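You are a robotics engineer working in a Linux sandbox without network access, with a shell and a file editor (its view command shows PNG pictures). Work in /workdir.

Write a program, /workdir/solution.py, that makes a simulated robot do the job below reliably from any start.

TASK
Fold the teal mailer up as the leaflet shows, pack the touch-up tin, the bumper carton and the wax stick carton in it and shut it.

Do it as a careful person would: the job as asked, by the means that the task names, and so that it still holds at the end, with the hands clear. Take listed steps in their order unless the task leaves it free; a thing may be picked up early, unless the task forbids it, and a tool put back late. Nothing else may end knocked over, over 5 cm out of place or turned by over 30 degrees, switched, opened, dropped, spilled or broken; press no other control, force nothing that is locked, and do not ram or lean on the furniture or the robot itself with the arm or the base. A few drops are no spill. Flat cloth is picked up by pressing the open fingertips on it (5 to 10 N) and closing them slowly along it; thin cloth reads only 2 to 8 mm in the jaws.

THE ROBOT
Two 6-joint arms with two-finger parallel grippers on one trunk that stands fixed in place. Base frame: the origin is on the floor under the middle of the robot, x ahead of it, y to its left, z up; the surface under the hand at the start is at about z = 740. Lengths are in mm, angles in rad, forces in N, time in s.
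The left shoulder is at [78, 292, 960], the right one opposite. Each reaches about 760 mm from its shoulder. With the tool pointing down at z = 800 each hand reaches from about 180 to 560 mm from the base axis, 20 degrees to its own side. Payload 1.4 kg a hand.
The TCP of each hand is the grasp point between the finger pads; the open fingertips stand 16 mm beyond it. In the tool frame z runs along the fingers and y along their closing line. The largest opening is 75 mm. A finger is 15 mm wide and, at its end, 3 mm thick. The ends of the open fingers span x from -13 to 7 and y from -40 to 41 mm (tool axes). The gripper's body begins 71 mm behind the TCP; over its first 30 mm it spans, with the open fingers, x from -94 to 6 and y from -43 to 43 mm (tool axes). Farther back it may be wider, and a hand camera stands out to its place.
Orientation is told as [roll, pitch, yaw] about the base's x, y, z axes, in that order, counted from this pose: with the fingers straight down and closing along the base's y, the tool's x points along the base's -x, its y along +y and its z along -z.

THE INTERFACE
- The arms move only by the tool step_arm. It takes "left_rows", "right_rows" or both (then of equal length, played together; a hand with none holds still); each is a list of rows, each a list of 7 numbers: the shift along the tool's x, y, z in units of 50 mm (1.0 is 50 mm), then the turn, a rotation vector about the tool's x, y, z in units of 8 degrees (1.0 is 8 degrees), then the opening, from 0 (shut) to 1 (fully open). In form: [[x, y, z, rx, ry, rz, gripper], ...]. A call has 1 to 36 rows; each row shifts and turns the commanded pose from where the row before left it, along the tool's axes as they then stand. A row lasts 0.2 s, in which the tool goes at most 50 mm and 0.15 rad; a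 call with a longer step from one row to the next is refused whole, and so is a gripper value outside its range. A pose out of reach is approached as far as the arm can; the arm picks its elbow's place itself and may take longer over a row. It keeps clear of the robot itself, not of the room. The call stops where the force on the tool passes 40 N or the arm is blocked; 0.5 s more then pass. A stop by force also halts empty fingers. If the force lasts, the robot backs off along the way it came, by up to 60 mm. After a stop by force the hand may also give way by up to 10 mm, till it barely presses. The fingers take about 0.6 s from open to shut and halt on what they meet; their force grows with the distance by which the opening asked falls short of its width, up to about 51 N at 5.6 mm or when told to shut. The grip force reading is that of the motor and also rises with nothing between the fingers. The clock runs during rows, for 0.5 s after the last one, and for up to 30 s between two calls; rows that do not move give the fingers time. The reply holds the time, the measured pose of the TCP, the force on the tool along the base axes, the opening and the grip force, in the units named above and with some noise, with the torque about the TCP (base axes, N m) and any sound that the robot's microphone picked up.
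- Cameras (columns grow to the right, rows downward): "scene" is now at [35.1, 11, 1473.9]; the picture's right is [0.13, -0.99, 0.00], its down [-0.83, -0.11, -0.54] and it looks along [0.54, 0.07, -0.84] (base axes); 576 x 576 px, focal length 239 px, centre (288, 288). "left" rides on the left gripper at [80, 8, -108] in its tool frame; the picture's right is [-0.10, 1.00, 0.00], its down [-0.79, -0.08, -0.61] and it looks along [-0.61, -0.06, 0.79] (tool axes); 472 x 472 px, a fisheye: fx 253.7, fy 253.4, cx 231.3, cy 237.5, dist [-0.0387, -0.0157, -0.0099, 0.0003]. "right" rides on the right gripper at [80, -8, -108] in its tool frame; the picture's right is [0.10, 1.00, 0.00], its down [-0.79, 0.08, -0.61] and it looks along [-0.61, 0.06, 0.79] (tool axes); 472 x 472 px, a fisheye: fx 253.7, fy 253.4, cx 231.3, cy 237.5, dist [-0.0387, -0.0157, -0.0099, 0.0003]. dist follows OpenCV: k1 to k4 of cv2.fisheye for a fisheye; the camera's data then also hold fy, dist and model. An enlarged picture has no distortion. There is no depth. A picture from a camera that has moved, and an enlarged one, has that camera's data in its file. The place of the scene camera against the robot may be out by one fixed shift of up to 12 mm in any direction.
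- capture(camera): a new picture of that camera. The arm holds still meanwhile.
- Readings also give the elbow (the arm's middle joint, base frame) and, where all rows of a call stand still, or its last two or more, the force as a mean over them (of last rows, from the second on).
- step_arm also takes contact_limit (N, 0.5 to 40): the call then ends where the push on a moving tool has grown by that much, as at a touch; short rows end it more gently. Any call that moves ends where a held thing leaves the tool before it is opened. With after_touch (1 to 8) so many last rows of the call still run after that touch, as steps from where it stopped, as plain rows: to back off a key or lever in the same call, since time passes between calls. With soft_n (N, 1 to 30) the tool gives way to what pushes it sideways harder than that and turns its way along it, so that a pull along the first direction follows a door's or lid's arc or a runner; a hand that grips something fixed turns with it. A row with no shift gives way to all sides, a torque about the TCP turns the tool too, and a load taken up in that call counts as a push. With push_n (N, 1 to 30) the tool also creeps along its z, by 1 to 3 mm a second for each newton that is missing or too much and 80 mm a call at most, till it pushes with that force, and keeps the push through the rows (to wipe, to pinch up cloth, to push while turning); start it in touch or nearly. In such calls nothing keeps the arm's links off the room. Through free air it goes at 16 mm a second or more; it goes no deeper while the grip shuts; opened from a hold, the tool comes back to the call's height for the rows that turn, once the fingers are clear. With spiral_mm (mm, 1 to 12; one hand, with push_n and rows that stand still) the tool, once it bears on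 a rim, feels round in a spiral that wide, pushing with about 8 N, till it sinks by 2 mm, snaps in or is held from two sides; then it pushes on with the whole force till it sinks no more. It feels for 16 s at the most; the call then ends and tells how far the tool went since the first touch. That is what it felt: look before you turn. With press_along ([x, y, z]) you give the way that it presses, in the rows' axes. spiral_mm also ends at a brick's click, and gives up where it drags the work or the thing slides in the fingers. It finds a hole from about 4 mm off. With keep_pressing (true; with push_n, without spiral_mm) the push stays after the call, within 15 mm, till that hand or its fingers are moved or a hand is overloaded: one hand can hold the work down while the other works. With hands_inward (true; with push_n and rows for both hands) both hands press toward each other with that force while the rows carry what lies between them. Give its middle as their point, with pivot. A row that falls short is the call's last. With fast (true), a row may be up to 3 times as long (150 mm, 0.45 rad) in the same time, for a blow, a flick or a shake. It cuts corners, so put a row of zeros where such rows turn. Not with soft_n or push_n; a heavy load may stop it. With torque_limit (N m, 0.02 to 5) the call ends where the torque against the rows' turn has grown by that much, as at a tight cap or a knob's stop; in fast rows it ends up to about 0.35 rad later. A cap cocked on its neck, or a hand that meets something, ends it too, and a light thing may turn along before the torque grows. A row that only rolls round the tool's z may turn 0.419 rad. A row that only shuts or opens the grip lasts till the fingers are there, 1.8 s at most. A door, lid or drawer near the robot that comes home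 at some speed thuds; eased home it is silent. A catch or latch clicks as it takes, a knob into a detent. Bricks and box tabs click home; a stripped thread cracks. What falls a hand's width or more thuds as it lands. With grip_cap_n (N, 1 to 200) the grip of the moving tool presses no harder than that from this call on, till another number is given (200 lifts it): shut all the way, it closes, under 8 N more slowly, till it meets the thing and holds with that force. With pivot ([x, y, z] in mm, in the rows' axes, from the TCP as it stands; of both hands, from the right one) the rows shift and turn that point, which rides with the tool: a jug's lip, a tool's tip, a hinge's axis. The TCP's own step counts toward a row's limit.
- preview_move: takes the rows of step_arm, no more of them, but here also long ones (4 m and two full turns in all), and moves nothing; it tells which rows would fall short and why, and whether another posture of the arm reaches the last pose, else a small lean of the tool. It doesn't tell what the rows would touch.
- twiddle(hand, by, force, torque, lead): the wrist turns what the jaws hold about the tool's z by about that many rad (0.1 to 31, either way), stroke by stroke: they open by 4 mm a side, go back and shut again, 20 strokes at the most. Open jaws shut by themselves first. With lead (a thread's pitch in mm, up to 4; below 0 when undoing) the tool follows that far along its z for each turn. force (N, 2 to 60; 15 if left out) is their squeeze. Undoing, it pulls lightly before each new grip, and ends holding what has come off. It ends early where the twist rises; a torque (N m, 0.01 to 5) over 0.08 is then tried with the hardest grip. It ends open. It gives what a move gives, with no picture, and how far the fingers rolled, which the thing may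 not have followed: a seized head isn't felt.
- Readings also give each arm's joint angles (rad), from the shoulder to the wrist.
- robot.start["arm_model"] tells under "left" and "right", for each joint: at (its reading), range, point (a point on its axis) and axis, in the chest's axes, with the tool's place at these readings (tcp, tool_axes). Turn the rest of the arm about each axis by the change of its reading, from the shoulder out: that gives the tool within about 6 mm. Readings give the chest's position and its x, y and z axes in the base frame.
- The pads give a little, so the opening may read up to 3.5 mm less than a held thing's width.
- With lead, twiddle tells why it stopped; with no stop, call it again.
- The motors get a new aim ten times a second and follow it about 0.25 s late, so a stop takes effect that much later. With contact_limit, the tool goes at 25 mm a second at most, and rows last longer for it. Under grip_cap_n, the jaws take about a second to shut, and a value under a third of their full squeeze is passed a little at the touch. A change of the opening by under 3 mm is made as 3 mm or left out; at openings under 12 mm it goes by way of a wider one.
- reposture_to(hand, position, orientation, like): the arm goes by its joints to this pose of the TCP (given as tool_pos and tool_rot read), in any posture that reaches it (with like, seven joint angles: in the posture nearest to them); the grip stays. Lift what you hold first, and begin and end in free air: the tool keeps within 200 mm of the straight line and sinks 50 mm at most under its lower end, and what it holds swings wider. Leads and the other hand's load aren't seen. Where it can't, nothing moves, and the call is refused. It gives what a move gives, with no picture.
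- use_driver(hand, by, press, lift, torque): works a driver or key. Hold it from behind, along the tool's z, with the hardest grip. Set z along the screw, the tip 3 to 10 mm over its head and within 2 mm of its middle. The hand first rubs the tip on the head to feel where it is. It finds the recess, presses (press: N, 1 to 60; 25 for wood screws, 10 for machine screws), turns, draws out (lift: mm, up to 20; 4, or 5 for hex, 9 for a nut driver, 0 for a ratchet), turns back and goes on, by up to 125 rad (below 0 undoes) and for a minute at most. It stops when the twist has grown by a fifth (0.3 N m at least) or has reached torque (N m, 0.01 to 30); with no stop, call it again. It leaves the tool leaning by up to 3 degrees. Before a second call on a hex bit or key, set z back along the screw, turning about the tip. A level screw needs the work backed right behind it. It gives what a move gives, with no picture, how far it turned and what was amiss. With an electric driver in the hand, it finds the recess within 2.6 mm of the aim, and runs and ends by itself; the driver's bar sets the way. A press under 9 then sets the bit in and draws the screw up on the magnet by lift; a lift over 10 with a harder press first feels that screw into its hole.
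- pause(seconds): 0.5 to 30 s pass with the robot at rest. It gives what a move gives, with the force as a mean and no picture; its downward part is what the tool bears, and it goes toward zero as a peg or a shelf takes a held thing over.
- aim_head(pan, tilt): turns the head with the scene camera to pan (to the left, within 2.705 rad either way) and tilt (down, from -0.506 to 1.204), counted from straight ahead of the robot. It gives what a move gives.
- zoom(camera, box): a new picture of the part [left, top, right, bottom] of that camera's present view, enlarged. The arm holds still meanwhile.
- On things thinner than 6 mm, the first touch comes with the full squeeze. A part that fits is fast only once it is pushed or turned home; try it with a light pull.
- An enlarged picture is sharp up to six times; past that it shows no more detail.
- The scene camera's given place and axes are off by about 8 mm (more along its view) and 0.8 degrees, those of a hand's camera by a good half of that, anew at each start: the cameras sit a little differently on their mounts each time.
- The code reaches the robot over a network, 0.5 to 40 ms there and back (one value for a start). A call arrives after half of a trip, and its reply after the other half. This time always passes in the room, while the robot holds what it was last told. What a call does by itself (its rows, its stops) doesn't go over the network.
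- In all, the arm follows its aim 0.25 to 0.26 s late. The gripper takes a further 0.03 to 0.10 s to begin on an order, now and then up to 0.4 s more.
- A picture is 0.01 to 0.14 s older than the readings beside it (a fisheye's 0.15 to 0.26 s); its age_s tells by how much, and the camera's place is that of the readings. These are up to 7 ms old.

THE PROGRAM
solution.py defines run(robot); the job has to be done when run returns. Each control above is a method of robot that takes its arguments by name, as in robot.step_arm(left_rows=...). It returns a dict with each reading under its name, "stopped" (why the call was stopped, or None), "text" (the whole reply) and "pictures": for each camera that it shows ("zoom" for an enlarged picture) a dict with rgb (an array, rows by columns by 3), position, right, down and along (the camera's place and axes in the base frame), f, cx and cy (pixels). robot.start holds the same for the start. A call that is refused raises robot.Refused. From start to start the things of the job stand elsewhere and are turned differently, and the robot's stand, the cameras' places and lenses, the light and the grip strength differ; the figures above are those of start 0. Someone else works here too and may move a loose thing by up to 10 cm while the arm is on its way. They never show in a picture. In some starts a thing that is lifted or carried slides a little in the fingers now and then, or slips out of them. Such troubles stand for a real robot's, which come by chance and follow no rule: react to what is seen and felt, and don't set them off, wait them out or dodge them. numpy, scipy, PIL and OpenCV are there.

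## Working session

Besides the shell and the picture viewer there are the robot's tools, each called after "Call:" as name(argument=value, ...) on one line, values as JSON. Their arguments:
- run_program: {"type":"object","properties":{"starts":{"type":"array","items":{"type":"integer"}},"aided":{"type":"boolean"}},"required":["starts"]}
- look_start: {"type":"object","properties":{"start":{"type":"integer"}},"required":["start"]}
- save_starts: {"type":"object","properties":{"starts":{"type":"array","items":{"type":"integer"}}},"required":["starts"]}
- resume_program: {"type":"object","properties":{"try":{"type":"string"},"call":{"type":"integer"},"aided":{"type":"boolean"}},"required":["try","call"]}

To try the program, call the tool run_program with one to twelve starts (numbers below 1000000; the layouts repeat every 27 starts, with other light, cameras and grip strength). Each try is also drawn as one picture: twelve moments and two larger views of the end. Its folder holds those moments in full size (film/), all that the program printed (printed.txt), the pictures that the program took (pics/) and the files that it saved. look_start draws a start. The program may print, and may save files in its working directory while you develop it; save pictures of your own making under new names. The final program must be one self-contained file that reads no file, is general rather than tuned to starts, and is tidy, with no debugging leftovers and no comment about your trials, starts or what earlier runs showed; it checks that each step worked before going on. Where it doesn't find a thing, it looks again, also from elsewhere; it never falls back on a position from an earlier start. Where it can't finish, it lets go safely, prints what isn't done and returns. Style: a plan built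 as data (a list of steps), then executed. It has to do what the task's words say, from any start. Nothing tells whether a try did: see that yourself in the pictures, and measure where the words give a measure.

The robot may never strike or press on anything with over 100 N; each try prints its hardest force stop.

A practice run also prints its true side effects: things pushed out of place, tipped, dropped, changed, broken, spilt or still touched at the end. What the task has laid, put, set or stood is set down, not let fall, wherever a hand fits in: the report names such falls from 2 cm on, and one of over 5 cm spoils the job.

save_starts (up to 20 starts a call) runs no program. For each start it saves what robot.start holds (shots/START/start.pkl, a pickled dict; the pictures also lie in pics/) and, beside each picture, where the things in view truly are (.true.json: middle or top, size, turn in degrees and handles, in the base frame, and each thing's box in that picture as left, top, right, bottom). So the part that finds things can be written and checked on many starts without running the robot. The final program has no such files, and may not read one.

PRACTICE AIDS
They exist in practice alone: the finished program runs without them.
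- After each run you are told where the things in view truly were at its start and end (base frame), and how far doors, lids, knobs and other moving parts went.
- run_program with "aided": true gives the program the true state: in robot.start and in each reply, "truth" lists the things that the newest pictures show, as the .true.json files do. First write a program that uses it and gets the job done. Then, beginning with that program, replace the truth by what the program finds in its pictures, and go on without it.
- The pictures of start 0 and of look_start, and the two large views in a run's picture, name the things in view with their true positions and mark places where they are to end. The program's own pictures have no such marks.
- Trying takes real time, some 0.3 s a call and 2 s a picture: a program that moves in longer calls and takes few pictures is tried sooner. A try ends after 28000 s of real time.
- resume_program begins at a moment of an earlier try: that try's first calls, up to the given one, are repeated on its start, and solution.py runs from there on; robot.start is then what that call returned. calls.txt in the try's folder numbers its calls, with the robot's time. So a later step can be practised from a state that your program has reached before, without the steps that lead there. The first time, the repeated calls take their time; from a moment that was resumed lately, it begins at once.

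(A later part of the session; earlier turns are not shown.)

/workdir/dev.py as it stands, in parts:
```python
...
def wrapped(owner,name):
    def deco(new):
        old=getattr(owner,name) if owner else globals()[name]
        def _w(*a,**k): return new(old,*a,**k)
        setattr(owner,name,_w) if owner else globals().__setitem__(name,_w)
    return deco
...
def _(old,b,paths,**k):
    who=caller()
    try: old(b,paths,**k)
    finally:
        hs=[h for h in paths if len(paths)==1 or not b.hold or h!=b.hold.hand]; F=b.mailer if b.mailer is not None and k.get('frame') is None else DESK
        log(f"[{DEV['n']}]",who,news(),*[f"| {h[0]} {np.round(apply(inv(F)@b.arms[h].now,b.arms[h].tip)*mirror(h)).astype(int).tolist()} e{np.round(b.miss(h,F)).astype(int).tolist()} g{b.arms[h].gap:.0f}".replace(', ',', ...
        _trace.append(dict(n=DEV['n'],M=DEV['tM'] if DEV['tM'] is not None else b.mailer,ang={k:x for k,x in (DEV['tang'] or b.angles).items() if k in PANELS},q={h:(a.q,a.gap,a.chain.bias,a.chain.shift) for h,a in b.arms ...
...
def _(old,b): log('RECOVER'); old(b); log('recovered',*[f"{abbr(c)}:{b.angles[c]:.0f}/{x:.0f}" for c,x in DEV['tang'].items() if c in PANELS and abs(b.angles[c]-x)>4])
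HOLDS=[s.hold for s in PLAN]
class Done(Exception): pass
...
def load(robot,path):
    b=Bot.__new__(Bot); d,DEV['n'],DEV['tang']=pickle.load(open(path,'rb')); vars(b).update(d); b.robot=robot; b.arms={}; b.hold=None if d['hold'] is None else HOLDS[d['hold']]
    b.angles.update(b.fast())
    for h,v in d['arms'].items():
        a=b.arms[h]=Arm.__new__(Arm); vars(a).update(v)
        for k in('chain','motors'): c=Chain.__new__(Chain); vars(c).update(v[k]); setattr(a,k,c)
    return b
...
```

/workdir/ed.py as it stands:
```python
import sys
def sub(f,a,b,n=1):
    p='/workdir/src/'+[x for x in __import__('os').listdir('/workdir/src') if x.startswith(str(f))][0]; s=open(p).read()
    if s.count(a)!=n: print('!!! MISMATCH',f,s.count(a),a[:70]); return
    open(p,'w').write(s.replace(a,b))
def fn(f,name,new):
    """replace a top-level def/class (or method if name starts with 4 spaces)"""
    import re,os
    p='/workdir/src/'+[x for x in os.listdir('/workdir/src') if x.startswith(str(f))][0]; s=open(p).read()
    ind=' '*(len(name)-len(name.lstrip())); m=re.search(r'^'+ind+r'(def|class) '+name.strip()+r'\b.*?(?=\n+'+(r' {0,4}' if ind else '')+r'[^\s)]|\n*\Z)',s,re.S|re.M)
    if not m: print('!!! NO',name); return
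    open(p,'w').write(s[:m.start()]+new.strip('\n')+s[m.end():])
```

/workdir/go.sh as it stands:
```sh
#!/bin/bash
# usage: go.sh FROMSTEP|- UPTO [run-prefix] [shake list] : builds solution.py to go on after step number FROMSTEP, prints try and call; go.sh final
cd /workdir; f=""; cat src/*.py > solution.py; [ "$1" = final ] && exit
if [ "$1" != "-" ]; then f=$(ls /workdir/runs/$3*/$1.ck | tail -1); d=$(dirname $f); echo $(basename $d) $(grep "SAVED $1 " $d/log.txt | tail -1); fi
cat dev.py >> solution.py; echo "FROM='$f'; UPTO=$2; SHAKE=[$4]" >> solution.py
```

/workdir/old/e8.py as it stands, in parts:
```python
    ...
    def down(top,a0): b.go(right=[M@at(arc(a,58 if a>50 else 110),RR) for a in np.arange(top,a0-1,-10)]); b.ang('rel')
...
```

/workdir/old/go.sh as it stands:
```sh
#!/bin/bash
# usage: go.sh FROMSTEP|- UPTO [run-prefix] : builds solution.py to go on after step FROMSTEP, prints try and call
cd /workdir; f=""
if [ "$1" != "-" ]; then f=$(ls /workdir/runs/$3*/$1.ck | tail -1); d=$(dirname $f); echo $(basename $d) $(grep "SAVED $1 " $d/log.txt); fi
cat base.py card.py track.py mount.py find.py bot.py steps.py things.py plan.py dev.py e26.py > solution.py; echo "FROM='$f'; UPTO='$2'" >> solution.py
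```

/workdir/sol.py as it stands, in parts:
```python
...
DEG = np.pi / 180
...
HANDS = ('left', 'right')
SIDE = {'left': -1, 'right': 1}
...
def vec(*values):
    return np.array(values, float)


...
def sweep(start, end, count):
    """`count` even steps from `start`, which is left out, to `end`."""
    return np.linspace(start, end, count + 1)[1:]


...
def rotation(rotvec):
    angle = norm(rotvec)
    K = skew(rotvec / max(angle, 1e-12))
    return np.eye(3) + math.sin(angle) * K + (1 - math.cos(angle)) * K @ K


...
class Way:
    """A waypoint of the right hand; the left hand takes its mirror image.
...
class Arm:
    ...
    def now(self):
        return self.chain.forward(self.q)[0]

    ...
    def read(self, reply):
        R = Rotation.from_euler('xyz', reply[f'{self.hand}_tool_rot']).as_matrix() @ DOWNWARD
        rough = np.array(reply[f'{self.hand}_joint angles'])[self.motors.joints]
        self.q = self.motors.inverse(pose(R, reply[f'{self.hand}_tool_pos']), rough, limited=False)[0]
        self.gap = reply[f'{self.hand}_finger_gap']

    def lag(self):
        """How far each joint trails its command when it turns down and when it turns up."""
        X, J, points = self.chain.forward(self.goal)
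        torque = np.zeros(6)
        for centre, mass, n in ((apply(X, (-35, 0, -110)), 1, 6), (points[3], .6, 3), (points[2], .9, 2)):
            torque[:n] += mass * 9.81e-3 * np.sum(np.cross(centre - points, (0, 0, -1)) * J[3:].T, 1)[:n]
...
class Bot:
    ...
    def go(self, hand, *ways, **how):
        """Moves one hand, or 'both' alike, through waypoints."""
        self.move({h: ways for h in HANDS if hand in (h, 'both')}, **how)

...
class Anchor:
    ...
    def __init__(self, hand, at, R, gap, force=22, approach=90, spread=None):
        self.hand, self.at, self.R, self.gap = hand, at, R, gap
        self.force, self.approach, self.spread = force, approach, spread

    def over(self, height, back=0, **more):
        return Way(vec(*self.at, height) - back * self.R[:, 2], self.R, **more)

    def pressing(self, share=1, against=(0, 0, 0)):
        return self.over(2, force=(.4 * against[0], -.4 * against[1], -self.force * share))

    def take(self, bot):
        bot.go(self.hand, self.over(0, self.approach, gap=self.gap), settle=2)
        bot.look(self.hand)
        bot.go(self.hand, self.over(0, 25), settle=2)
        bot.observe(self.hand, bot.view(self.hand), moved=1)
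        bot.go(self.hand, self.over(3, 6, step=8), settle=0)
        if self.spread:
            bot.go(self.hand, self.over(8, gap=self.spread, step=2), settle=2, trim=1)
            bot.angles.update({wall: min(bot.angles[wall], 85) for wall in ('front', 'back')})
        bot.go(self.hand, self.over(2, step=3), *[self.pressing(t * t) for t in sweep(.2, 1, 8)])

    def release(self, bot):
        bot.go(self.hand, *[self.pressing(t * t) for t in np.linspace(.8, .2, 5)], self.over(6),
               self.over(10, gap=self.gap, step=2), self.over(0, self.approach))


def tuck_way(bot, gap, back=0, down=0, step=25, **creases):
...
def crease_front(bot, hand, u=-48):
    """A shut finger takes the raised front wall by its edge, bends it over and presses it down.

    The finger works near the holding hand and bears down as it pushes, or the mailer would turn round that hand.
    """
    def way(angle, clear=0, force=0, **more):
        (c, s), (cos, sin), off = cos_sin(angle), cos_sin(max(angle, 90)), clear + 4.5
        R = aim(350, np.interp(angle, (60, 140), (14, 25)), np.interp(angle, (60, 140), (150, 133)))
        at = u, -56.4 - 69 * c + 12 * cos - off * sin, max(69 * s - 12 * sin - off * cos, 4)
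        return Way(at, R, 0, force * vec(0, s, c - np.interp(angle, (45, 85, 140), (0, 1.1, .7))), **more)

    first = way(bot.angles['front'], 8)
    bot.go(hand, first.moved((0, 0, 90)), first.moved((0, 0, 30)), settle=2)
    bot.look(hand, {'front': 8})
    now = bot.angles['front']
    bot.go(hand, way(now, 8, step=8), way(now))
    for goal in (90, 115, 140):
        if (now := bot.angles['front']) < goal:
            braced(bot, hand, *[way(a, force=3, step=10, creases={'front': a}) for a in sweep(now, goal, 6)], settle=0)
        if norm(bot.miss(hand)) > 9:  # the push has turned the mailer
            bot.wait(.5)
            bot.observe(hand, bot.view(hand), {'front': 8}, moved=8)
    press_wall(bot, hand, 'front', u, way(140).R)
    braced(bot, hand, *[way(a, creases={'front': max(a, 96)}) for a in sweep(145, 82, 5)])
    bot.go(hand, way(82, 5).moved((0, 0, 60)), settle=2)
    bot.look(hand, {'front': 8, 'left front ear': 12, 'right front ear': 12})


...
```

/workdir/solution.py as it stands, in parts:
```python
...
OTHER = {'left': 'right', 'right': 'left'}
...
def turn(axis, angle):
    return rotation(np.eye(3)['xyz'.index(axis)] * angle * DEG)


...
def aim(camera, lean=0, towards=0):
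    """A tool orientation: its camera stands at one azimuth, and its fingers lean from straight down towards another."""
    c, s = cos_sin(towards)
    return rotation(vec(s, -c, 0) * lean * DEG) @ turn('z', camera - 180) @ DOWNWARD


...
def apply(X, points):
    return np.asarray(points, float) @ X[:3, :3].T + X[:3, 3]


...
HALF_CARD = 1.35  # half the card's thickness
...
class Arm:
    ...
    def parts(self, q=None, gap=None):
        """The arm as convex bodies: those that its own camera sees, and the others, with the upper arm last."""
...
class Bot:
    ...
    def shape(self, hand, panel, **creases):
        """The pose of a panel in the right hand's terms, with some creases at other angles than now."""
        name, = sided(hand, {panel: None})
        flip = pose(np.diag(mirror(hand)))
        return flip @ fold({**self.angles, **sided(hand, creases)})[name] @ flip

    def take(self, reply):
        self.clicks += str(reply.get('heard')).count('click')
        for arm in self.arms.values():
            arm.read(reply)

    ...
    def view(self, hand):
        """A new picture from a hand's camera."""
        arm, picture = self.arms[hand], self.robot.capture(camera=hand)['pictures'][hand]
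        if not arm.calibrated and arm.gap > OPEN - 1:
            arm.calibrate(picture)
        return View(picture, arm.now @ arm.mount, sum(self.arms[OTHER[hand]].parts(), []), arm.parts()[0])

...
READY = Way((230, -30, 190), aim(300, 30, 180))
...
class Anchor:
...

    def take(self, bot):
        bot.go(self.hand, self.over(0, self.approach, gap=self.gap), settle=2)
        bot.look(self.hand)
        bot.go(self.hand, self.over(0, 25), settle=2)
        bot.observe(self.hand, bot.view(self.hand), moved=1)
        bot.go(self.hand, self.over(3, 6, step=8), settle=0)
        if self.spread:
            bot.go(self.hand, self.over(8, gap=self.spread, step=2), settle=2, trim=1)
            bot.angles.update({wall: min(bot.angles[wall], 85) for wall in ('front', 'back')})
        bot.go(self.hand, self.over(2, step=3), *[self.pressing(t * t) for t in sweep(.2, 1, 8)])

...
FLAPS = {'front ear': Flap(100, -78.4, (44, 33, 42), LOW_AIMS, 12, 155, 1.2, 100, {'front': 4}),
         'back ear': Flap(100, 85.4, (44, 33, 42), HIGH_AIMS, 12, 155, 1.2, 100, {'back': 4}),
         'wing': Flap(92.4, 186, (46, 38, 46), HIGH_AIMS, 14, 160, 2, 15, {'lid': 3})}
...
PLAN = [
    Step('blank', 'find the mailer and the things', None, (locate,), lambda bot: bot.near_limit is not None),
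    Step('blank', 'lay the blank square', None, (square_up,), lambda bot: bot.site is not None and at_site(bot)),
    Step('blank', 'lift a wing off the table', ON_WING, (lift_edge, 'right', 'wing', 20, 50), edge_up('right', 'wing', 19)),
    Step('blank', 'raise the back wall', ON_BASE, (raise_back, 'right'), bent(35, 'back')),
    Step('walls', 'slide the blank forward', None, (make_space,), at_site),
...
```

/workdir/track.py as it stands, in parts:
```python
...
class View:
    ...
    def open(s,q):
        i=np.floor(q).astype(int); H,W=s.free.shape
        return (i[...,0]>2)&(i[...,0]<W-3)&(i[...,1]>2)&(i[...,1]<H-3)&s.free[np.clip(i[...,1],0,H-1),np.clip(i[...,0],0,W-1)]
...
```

Call:
resume_program(try="122_start73", call=159, aided=true)

```text
start 73: the program ran to its end; ended at 354 s after 44 calls; force stops 0; side effects: kit box left inner is still touched; picture: runs/125_start73/film.png
truly, at the start (base frame, mm): teal mailer middle [380.0, -76.0, 741.0], turned -77.0 degrees; touch-up tin middle [512.0, 192.0, 751.0], turned -6.0 degrees; teal mailer inside top [384.0, -75.0, 743.0], turned -77.0 degrees; bumper carton middle [563.0, -361.0, 750.0], turned 154.0 degrees; wax stick carton middle [676.0, -259.0, 749.0], turned 6.0 degrees; teal mailer right front ear middle [322.0, -219.0, 741.0], turned to -0.0 degrees (shut 90.0, open 0.0); teal mailer left front ear middle [264.0, 25.0, 741.0], turned to -0.0 degrees (shut 90.0, open 0.0); teal mailer right outer wall middle [412.0, -211.0, 741.0], turned to -0.0 degrees (shut 90.0, open 0.0); teal mailer left outer wall middle [348.0, 58.0, 741.0], turned to -0.0 degrees (shut 90.0, open 0.0); teal mailer left wall top middle [339.0, 95.0, 741.0], turned to 0.0 degrees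 (shut 90.0, open 0.0); teal mailer right wall top middle [421.0, -247.0, 741.0], turned to 0.0 degrees (shut 90.0, open 0.0); teal mailer left inner wall middle [331.0, 131.0, 741.0], turned to 0.0 degrees (shut 90.0, open 0.0); teal mailer front wall middle [292.0, -97.0, 741.0], turned to 0.0 degrees (shut 90.0, open 0.0); teal mailer right inner wall middle [429.0, -284.0, 741.0], turned to 0.0 degrees (shut 90.0, open 0.0); teal mailer right back ear middle [496.0, -177.0, 741.0], turned to 0.0 degrees (shut 90.0, open 0.0); teal mailer left back ear middle [438.0, 66.0, 741.0], turned to 0.0 degrees (shut 90.0, open 0.0)
truly, at the end (base frame, mm): teal mailer middle [416.0, -6.0, 742.0], turned -90.0 degrees; touch-up tin middle [563.0, 312.0, 751.0], turned 12.0 degrees; teal mailer inside top [420.0, -6.0, 743.0], turned -90.0 degrees; bumper carton middle [563.0, -361.0, 750.0], turned 154.0 degrees; wax stick carton middle [676.0, -259.0, 749.0], turned 6.0 degrees; teal mailer left wall top middle [416.0, 170.0, 741.0], turned to -1.2 degrees (shut 90.0, open 0.0); teal mailer left inner wall middle [417.0, 207.0, 741.0], turned to 1.4 degrees (shut 90.0, open 0.0); teal mailer left outer wall middle [416.0, 132.0, 742.0], turned to -0.1 degrees (shut 90.0, open 0.0); teal mailer left back ear middle [494.0, 112.0, 772.0], turned to -40.7 degrees (shut 90.0, open 0.0); teal mailer left front ear middle [329.0, 119.0, 753.0], turned to 0.5 degrees (shut 90.0, open 0.0); teal mailer left lid wing middle [492.0, 111.0, 864.0], turned to 0.0 degrees (shut 90.0, open 0.0); teal mailer right lid wing middle [483.0, -123.0, 865.0], turned to 18.4 degrees (shut 90.0, open 0.0); teal mailer back wall middle [478.0, -7.0, 776.0], turned to 81.3 degrees (shut 90.0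, open 0.0); teal mailer front wall middle [327.0, -6.0, 753.0], turned to 20.3 degrees (shut 90.0, open 0.0); teal mailer right inner wall middle [415.0, -219.0, 742.0], turned to -0.2 degrees (shut 90.0, open 0.0); teal mailer right wall top middle [415.0, -182.0, 742.0], turned to -0.1 degrees (shut 90.0, open 0.0)
truly, parts that move: teal mailer right front ear turns from 90 (shut) to 0 (open) degrees: -0 at the start, -0 to -0 on the way, 0 at the end; teal mailer left front ear turns from 90 (shut) to 0 (open) degrees: -0 at the start, -0 to 0.5 on the way, 0.5 at the end; teal mailer right outer wall turns from 90 (shut) to 0 (open) degrees: -0 at the start, -0 to 0.4 on the way, 0.2 at the end; teal mailer left outer wall turns from 90 (shut) to 0 (open) degrees: -0 at the start, -0.6 to -0 on the way, -0.1 at the end; teal mailer left wall top turns from 90 (shut) to 0 (open) degrees: 0 at the start, -1.2 to 0 on the way, -1.2 at the end; teal mailer right wall top turns from 90 (shut) to 0 (open) degrees: 0 at the start, -0.1 to 0 on the way, -0.1 at the end; teal mailer left inner wall turns from 90 (shut) to 0 (open) degrees: 0 at the start, 0 to 1.4 on the way, 1.4 at the end; teal mailer front wall turns from 90 (shut) to 0 (open) degrees: 0 at the start, 0 to 20.3 on the way, 20.3 at the end
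```

```bash
cd /workdir && grep -e TILT -e "cam tips" -e CRASH -A0 runs/125*/log.txt | cut -c1-300; tail -3 runs/125*/log.txt | cut -c1-200
```

```text
TILT 0 F [-2.6, 2.6, 32.3] T [-0.24, -0.89, 0.15] rot [-1.4  0.9  0.3] dq [-0.1  0.5  0.5  0.5  0.6  0.1] cmd [ 0.5  7.8  4.6  1.9 10.6  0.8]
  cam tips [-177.1   36.     3.9] [-176.2  -34.7    4.7] read [-178.3   30.2   -4.4] [-178.   -40.4   -2.6] 0.86328125
--
TILT 3 F [1.6, 2.6, 31.2] T [-0.09, 0.85, -0.2] rot [-3.   1.6  1.9] dq [-0.4  0.2  0.6  1.6  1.2  1.6] cmd [ 0.5  7.8  4.7  3.4 10.3  1.2]
  cam tips [-181.3   34.     4.5] [-178.6  -37.1    3.6] read [-183.7   26.3   -3.5] [-181.3  -44.9   -3.5] 0.8612244897959184
--
TILT -3 F [-1.7, 2.5, 30.9] T [-0.19, -0.99, 0.14] rot [-1.5  1.   0.1] dq [-0.1  0.2  0.5  1.   0.7 -0.1] cmd [ 0.5  7.8  4.5  0.4 10.9  0.5]
  cam tips [-175.6   35.1    3.9] [-175.   -35.2    8.6] read [-178.7   29.1   -4.6] [-178.5  -41.2    1. ] 0.8682170542635659
--
TILT 6 F [0.6, 3.7, 33.8] T [-0.18, 1.13, -0.21] rot [-3.   1.3  2.7] dq [-0.6 -0.2  0.7  1.5  1.1  2.2] cmd [0.5 7.8 4.7 5.1 9.8 1.5]
  cam tips [-183.6   35.2    9.1] [-180.2  -35.2    4.1] read [-185.1   27.     0.1] [-181.9  -43.6   -3.6] 0.8697478991596639
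[201] take:9 lt=-1 | l [183,-8,-2] e[9,-10,-4] g71 Fl34
TILT 6 F [0.6, 3.7, 33.8] T [-0.18, 1.13, -0.21] rot [-3.   1.3  2.7] dq [-0.6 -0.2  0.7  1.5  1.1  2.2] cmd [0.5 7.8 4.7 5.1 9.8 1.5]
  cam tips [-183.6   35.2    9.1] [-180.2  -35.2    4.1] read [-185.1   27.     0.1] [-181.9  -43.6   -3.6] 0.8697478991596639
```

```bash
cd /workdir && cat > /tmp/e4.py <<'EOF'
from ed import *
sub(4, """        self.gap = reply[f'{self.hand}_finger_gap']
""", """        self.gap = reply[f'{self.hand}_finger_gap']
        self.force, self.torque = vec(*reply[f'{self.hand}_wrist_force']), 1000 * vec(*reply[f'{self.hand}_torque'])

    def off_centre(self):
        \"\"\"How far from the middle between the fingers the force on them acts, in the right hand's terms.\"\"\"
        return np.cross(self.force, self.torque) @ self.now[:3, 1] * SIDE[self.hand] / (self.force @ self.force + 1)
""")
sub(5, """        self.force, self.approach, self.spread = force, approach, spread

    def over(self, height, back=0, **more):
        return Way(vec(*self.at, height) - back * self.R[:, 2], self.R, **more)
""", """        self.force, self.approach, self.spread = force, approach, spread
        self.roll = 0

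    def over(self, height, back=0, **more):
        R = rotation(np.cross(self.R[:, 1], (0, 0, self.roll * DEG))) @ self.R
        return Way(vec(*self.at, height) - back * R[:, 2], R, **more)
""")
sub(5, """        bot.go(self.hand, self.over(2, step=3), *[self.pressing(t * t) for t in sweep(.2, 1, 8)])
""", """        bot.go(self.hand, self.over(2, step=3), *[self.pressing(t * t) for t in sweep(.2, 1, 8)])
        for _ in range(5 if self.gap >= 50 else 0):  # only if both fingers bear do they keep the mailer from turning
            if abs(share := bot.arms[self.hand].off_centre() / self.gap) < .15:
                break
            self.roll += 2 * np.clip(share, -.5, .5)
            bot.go(self.hand, self.pressing(), settle=2)
""")
sub(5, """    \"\"\"A shut finger takes the raised front wall by its edge, bends it over and presses it down.

    The finger works near the holding hand and bears down as it pushes, or the mailer would turn round that hand.
    \"\"\"
""", """    \"\"\"A shut finger takes the raised front wall by its edge, near the holding hand, bends it over and presses it.\"\"\"
""")
sub(5, "force * vec(0, s, c - np.interp(angle, (45, 85, 140), (0, 1.1, .7)))", "(0, force * s, force * c)")
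s=open('dev.py').read()
s=s.replace("""*[f"F{h[0]}{f:.0f}" for h in HANDS""","""*([f"off{b.arms[b.hold.hand].off_centre():.0f}"] if isinstance(b.hold,Anchor) and b.hold.gap>=50 and b.arms[b.hold.hand].load[2]<-15 else []),*[f"F{h[0]}{f:.0f}" for h in HANDS""")
open('dev.py','w').write(s)
EOF
python /tmp/e4.py && ./go.sh 7 8 122_start73
```

```text
122_start73 SAVED 7 159
```

Call:
resume_program(try="122_start73", call=159, aided=true)

```text
start 73: the program ran to its end; ended at 333 s after 27 calls; force stops 0; side effects: kit box left roll is still touched; kit box left inner is still touched; picture: runs/126_start73/film.png
truly, at the start (base frame, mm): teal mailer middle [380.0, -76.0, 741.0], turned -77.0 degrees; touch-up tin middle [512.0, 192.0, 751.0], turned -6.0 degrees; teal mailer inside top [384.0, -75.0, 743.0], turned -77.0 degrees; bumper carton middle [563.0, -361.0, 750.0], turned 154.0 degrees; wax stick carton middle [676.0, -259.0, 749.0], turned 6.0 degrees; teal mailer right front ear middle [322.0, -219.0, 741.0], turned to -0.0 degrees (shut 90.0, open 0.0); teal mailer left front ear middle [264.0, 25.0, 741.0], turned to -0.0 degrees (shut 90.0, open 0.0); teal mailer right outer wall middle [412.0, -211.0, 741.0], turned to -0.0 degrees (shut 90.0, open 0.0); teal mailer left outer wall middle [348.0, 58.0, 741.0], turned to -0.0 degrees (shut 90.0, open 0.0); teal mailer left wall top middle [339.0, 95.0, 741.0], turned to 0.0 degrees (shut 90.0, open 0.0); teal mailer right wall top middle [421.0, -247.0, 741.0], turned to 0.0 degrees (shut 90.0, open 0.0); teal mailer left inner wall middle [331.0, 131.0, 741.0], turned to 0.0 degrees (shut 90.0, open 0.0); teal mailer front wall middle [292.0, -97.0, 741.0],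 turned to 0.0 degrees (shut 90.0, open 0.0); teal mailer right inner wall middle [429.0, -284.0, 741.0], turned to 0.0 degrees (shut 90.0, open 0.0); teal mailer right back ear middle [496.0, -177.0, 741.0], turned to 0.0 degrees (shut 90.0, open 0.0); teal mailer left back ear middle [438.0, 66.0, 741.0], turned to 0.0 degrees (shut 90.0, open 0.0)
truly, at the end (base frame, mm): teal mailer middle [415.0, -3.0, 742.0], turned -90.0 degrees; teal mailer inside top [419.0, -3.0, 743.0], turned -90.0 degrees; wax stick carton middle [676.0, -259.0, 749.0], turned 6.0 degrees; teal mailer left wall top middle [415.0, 173.0, 741.0], turned to -0.8 degrees (shut 90.0, open 0.0); teal mailer left inner wall middle [415.0, 210.0, 742.0], turned to 1.5 degrees (shut 90.0, open 0.0); teal mailer left outer wall middle [415.0, 135.0, 742.0], turned to -0.0 degrees (shut 90.0, open 0.0); teal mailer left front ear middle [345.0, 116.0, 776.0], turned to -40.9 degrees (shut 90.0, open 0.0); teal mailer left back ear middle [493.0, 116.0, 772.0], turned to -40.7 degrees (shut 90.0, open 0.0); teal mailer front wall middle [361.0, -3.0, 776.0], turned to 95.6 degrees (shut 90.0, open 0.0); teal mailer left lid wing middle [490.0, 114.0, 864.0], turned to 0.0 degrees (shut 90.0, open 0.0); teal mailer lid middle [490.0, -3.0, 864.0], turned to -0.8 degrees (shut 90.0, open 0.0); teal mailer back wall middle [476.0, -3.0, 776.0], turned to 81.5 degrees (shut 90.0, open 0.0); teal mailer tuck flap middle [504.0, -3.0, 949.0], turned to 0.1 degrees (shut 90.0, open 0.0); teal mailer right front ear middle [345.0, -122.0, 776.0], turned to -40.9 degrees (shut 90.0, open 0.0); teal mailer right lid wing middle [482.0, -120.0, 865.0], turned to 18.4 degrees (shut 90.0, open 0.0); teal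 mailer right outer wall middle [414.0, -141.0, 742.0], turned to 0.2 degrees (shut 90.0, open 0.0)
truly, parts that move: teal mailer right front ear turns from 90 (shut) to 0 (open) degrees: -0 at the start, -76.9 to -0 on the way, -40.9 at the end; teal mailer left front ear turns from 90 (shut) to 0 (open) degrees: -0 at the start, -76.9 to 0.5 on the way, -40.9 at the end; teal mailer right outer wall turns from 90 (shut) to 0 (open) degrees: -0 at the start, -0 to 0.5 on the way, 0.2 at the end; teal mailer left outer wall turns from 90 (shut) to 0 (open) degrees: -0 at the start, -0.6 to -0 on the way, -0 at the end; teal mailer left wall top turns from 90 (shut) to 0 (open) degrees: 0 at the start, -0.8 to 0 on the way, -0.8 at the end; teal mailer right wall top turns from 90 (shut) to 0 (open) degrees: 0 at the start, -0.1 to 0 on the way, -0.1 at the end; teal mailer left inner wall turns from 90 (shut) to 0 (open) degrees: 0 at the start, 0 to 1.5 on the way, 1.5 at the end; teal mailer front wall turns from 90 (shut) to 0 (open) degrees: 0 at the start, 0 to 162.3 on the way, 95.6 at the end
```

```bash
cd /workdir && cut -c1-200 runs/126*/log.txt
```

```text
== 8 crease the front wall
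[160] change_hold:3 back=81 bum[563,-361,750]154 front=20 lbe=-41 li=1 m[414,-2]-90 rbe=-41 rw=18 tou[563,312,751]12 wax[676,-259,749]6 | r [233,-26,186] e[3,4,-4] g0 off17
[161] release:1  | l [210,1,91] e[0,1,1] g50
[162] change_hold:6  | r [231,-30,188] e[1,0,-2] g0
[163] take:1  | l [238,0,87] e[1,-2,-3] g68
[164] see l take:2 248 0.93  [1.6 5.7 0.2]
[165] take:3  | l [187,1,17] e[-1,-1,-3] g68
[166] see l take:4 204 0.91  [ 1.3 -0.3 -1.2]
[167] take:5  | l [177,0,6] e[-1,-2,-2] g68
[168] take:9 m[414,-3]-90 | l [179,-6,-3] e[5,-8,-5] g71 off-30 Fl32
[169] take:14  | l [178,-4,1] e[4,-6,-1] g71 off16
[170] take:14  | l [178,-4,-2] e[4,-6,-4] g71 off-25
[171] take:14  | l [178,-4,1] e[4,-6,-1] g71 off21
[172] take:14  | l [179,-4,-2] e[5,-6,-4] g71 off-25 Fl30
[173] take:14  | l [178,-4,1] e[4,-6,-1] g71 off27
[174] crease_front:9  | r [-49,-137,38] e[-1,-3,-4] g0 off28
[175] see r crease_front:10 130 0.98  [ 4.2 -0.1 -1.2]
[176] crease_front:12  | r [-47,-126,9] e[1,-1,-3] g0 off27
[177] crease_front:15 front=86 | r [-44,-63,54] e[4,-2,-3] g0 off-20 Fl30
[178] crease_front:15 front=106 m[415,-3]-90 | r [-45,-42,50] e[3,-6,-3] g0 off-20
[179] crease_front:15 front=135 | r [-45,-21,37] e[3,-6,-3] g0 off-18 Fl29
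[180] press_wall:12 front=150 lfe=-30 rfe=-30 | r [-47,-17,22] e[1,-8,-10] g0 off-18
[181] press_wall:14 front=158 lfe=-60 rfe=-60 | r [-47,-15,15] e[1,-7,-16] g0 off-19
[183] press_wall:19 front=143 lfe=-41 rfe=-41 | r [-48,-17,35] e[0,-5,-2] g0 off-20 Fl29
[184] crease_front:20 front=96 | r [-49,-69,56] e[-1,1,0] g0 off-17 Fl29
[185] crease_front:21  | r [-48,-76,117] e[0,0,1] g0 off-17 Fl30
[186] see r crease_front:22 215 0.85  [-0.3 -0.8 -0.8]
SAVED 8 186
```

```bash
cd /workdir && cat > /tmp/e5.py <<'EOF'
from ed import *
sub(5, """        for _ in range(5 if self.gap >= 50 else 0):  # only if both fingers bear do they keep the mailer from turning
            if abs(share := bot.arms[self.hand].off_centre() / self.gap) < .15:
                break
            self.roll += 2 * np.clip(share, -.5, .5)
            bot.go(self.hand, self.pressing(), settle=2)
""", """        if self.gap >= 50:
            self.level(bot)

    def level(self, bot):
        \"\"\"Rolls the hand until both fingers bear alike; round a single one the mailer would turn.\"\"\"
        arm = bot.arms[self.hand]
        first = arm.off_centre()
        for _ in range(7):
            if abs(first) < 8 or first * arm.off_centre() < 0:
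                break
            self.roll += .45 * np.sign(first)
            bot.go(self.hand, self.pressing(), settle=2)
""")
sub(5, """    def take(self, bot):
        bot.go(self.hand, self.over(0, self.approach, gap=self.gap), settle=2)
""", """    def take(self, bot):
        self.roll = 0
        bot.go(self.hand, self.over(0, self.approach, gap=self.gap), settle=2)
""")
s=open('dev.py').read()
s=s.replace("""HOLDS=[s.hold for s in PLAN]""","""@wrapped(Bot,'look')
def _(old,b,h,loose=(),*a,**k):
    old(b,h,loose,*a,**k)
    if sys._getframe(2).f_code.co_name=='fold_flap':
        pickle.dump((DEV['view'],b.mailer,dict(b.angles),dict(DEV['tang']),h,dict(loose)),open(f"flap{DEV['n']}.pkl",'wb'))
@wrapped(Bot,'view')
def _(old,b,h):
    v=old(b,h); DEV['view']=(dict(rgb=v.rgb,dist=v.dist,f=v.focal[0],fy=v.focal[1],cx=v.centre[0],cy=v.centre[1]),v.pose,sum(b.arms[OTHER[h]].parts(),[]),b.arms[h].parts()[0]); return v
HOLDS=[s.hold for s in PLAN]""")
open('dev.py','w').write(s)
EOF
python /tmp/e5.py && ./go.sh - 99 && cat >> solution.py <<'EOF'
@wrapped(None,'fold_flap')
def _(old,b,hand,name):
    flap=FLAPS[name]; angle=.575*flap.top-10; X=b.shape(hand,name,**{name:angle})
    R=aim(*[np.interp(angle,(0,45,90,150),v) for v in zip(*flap.aims)])
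    at=apply(X,(flap.crease+np.interp(angle,(0,90,140),flap.radii),flap.v,-HALF_CARD-10))
    b.go(hand,Way(at-130*R[:,2],R,0),Way(at-70*R[:,2],R,0),settle=2); b.view(hand)
    pickle.dump((DEV['view'],b.mailer,dict(b.angles),dict(DEV['tang']),hand,{name:10,**flap.loose}),open(f"neg{DEV['n']}.pkl",'wb'))
    b.go(hand,Way(at-130*R[:,2],R,0),READY)
    old(b,hand,name)
PLAN[:]=[s._replace(work=(fold_flap,*s.work[1:])) if s.work[0].__name__=='fold_flap' else s for s in PLAN]
EOF
```

```text
(no output)
```

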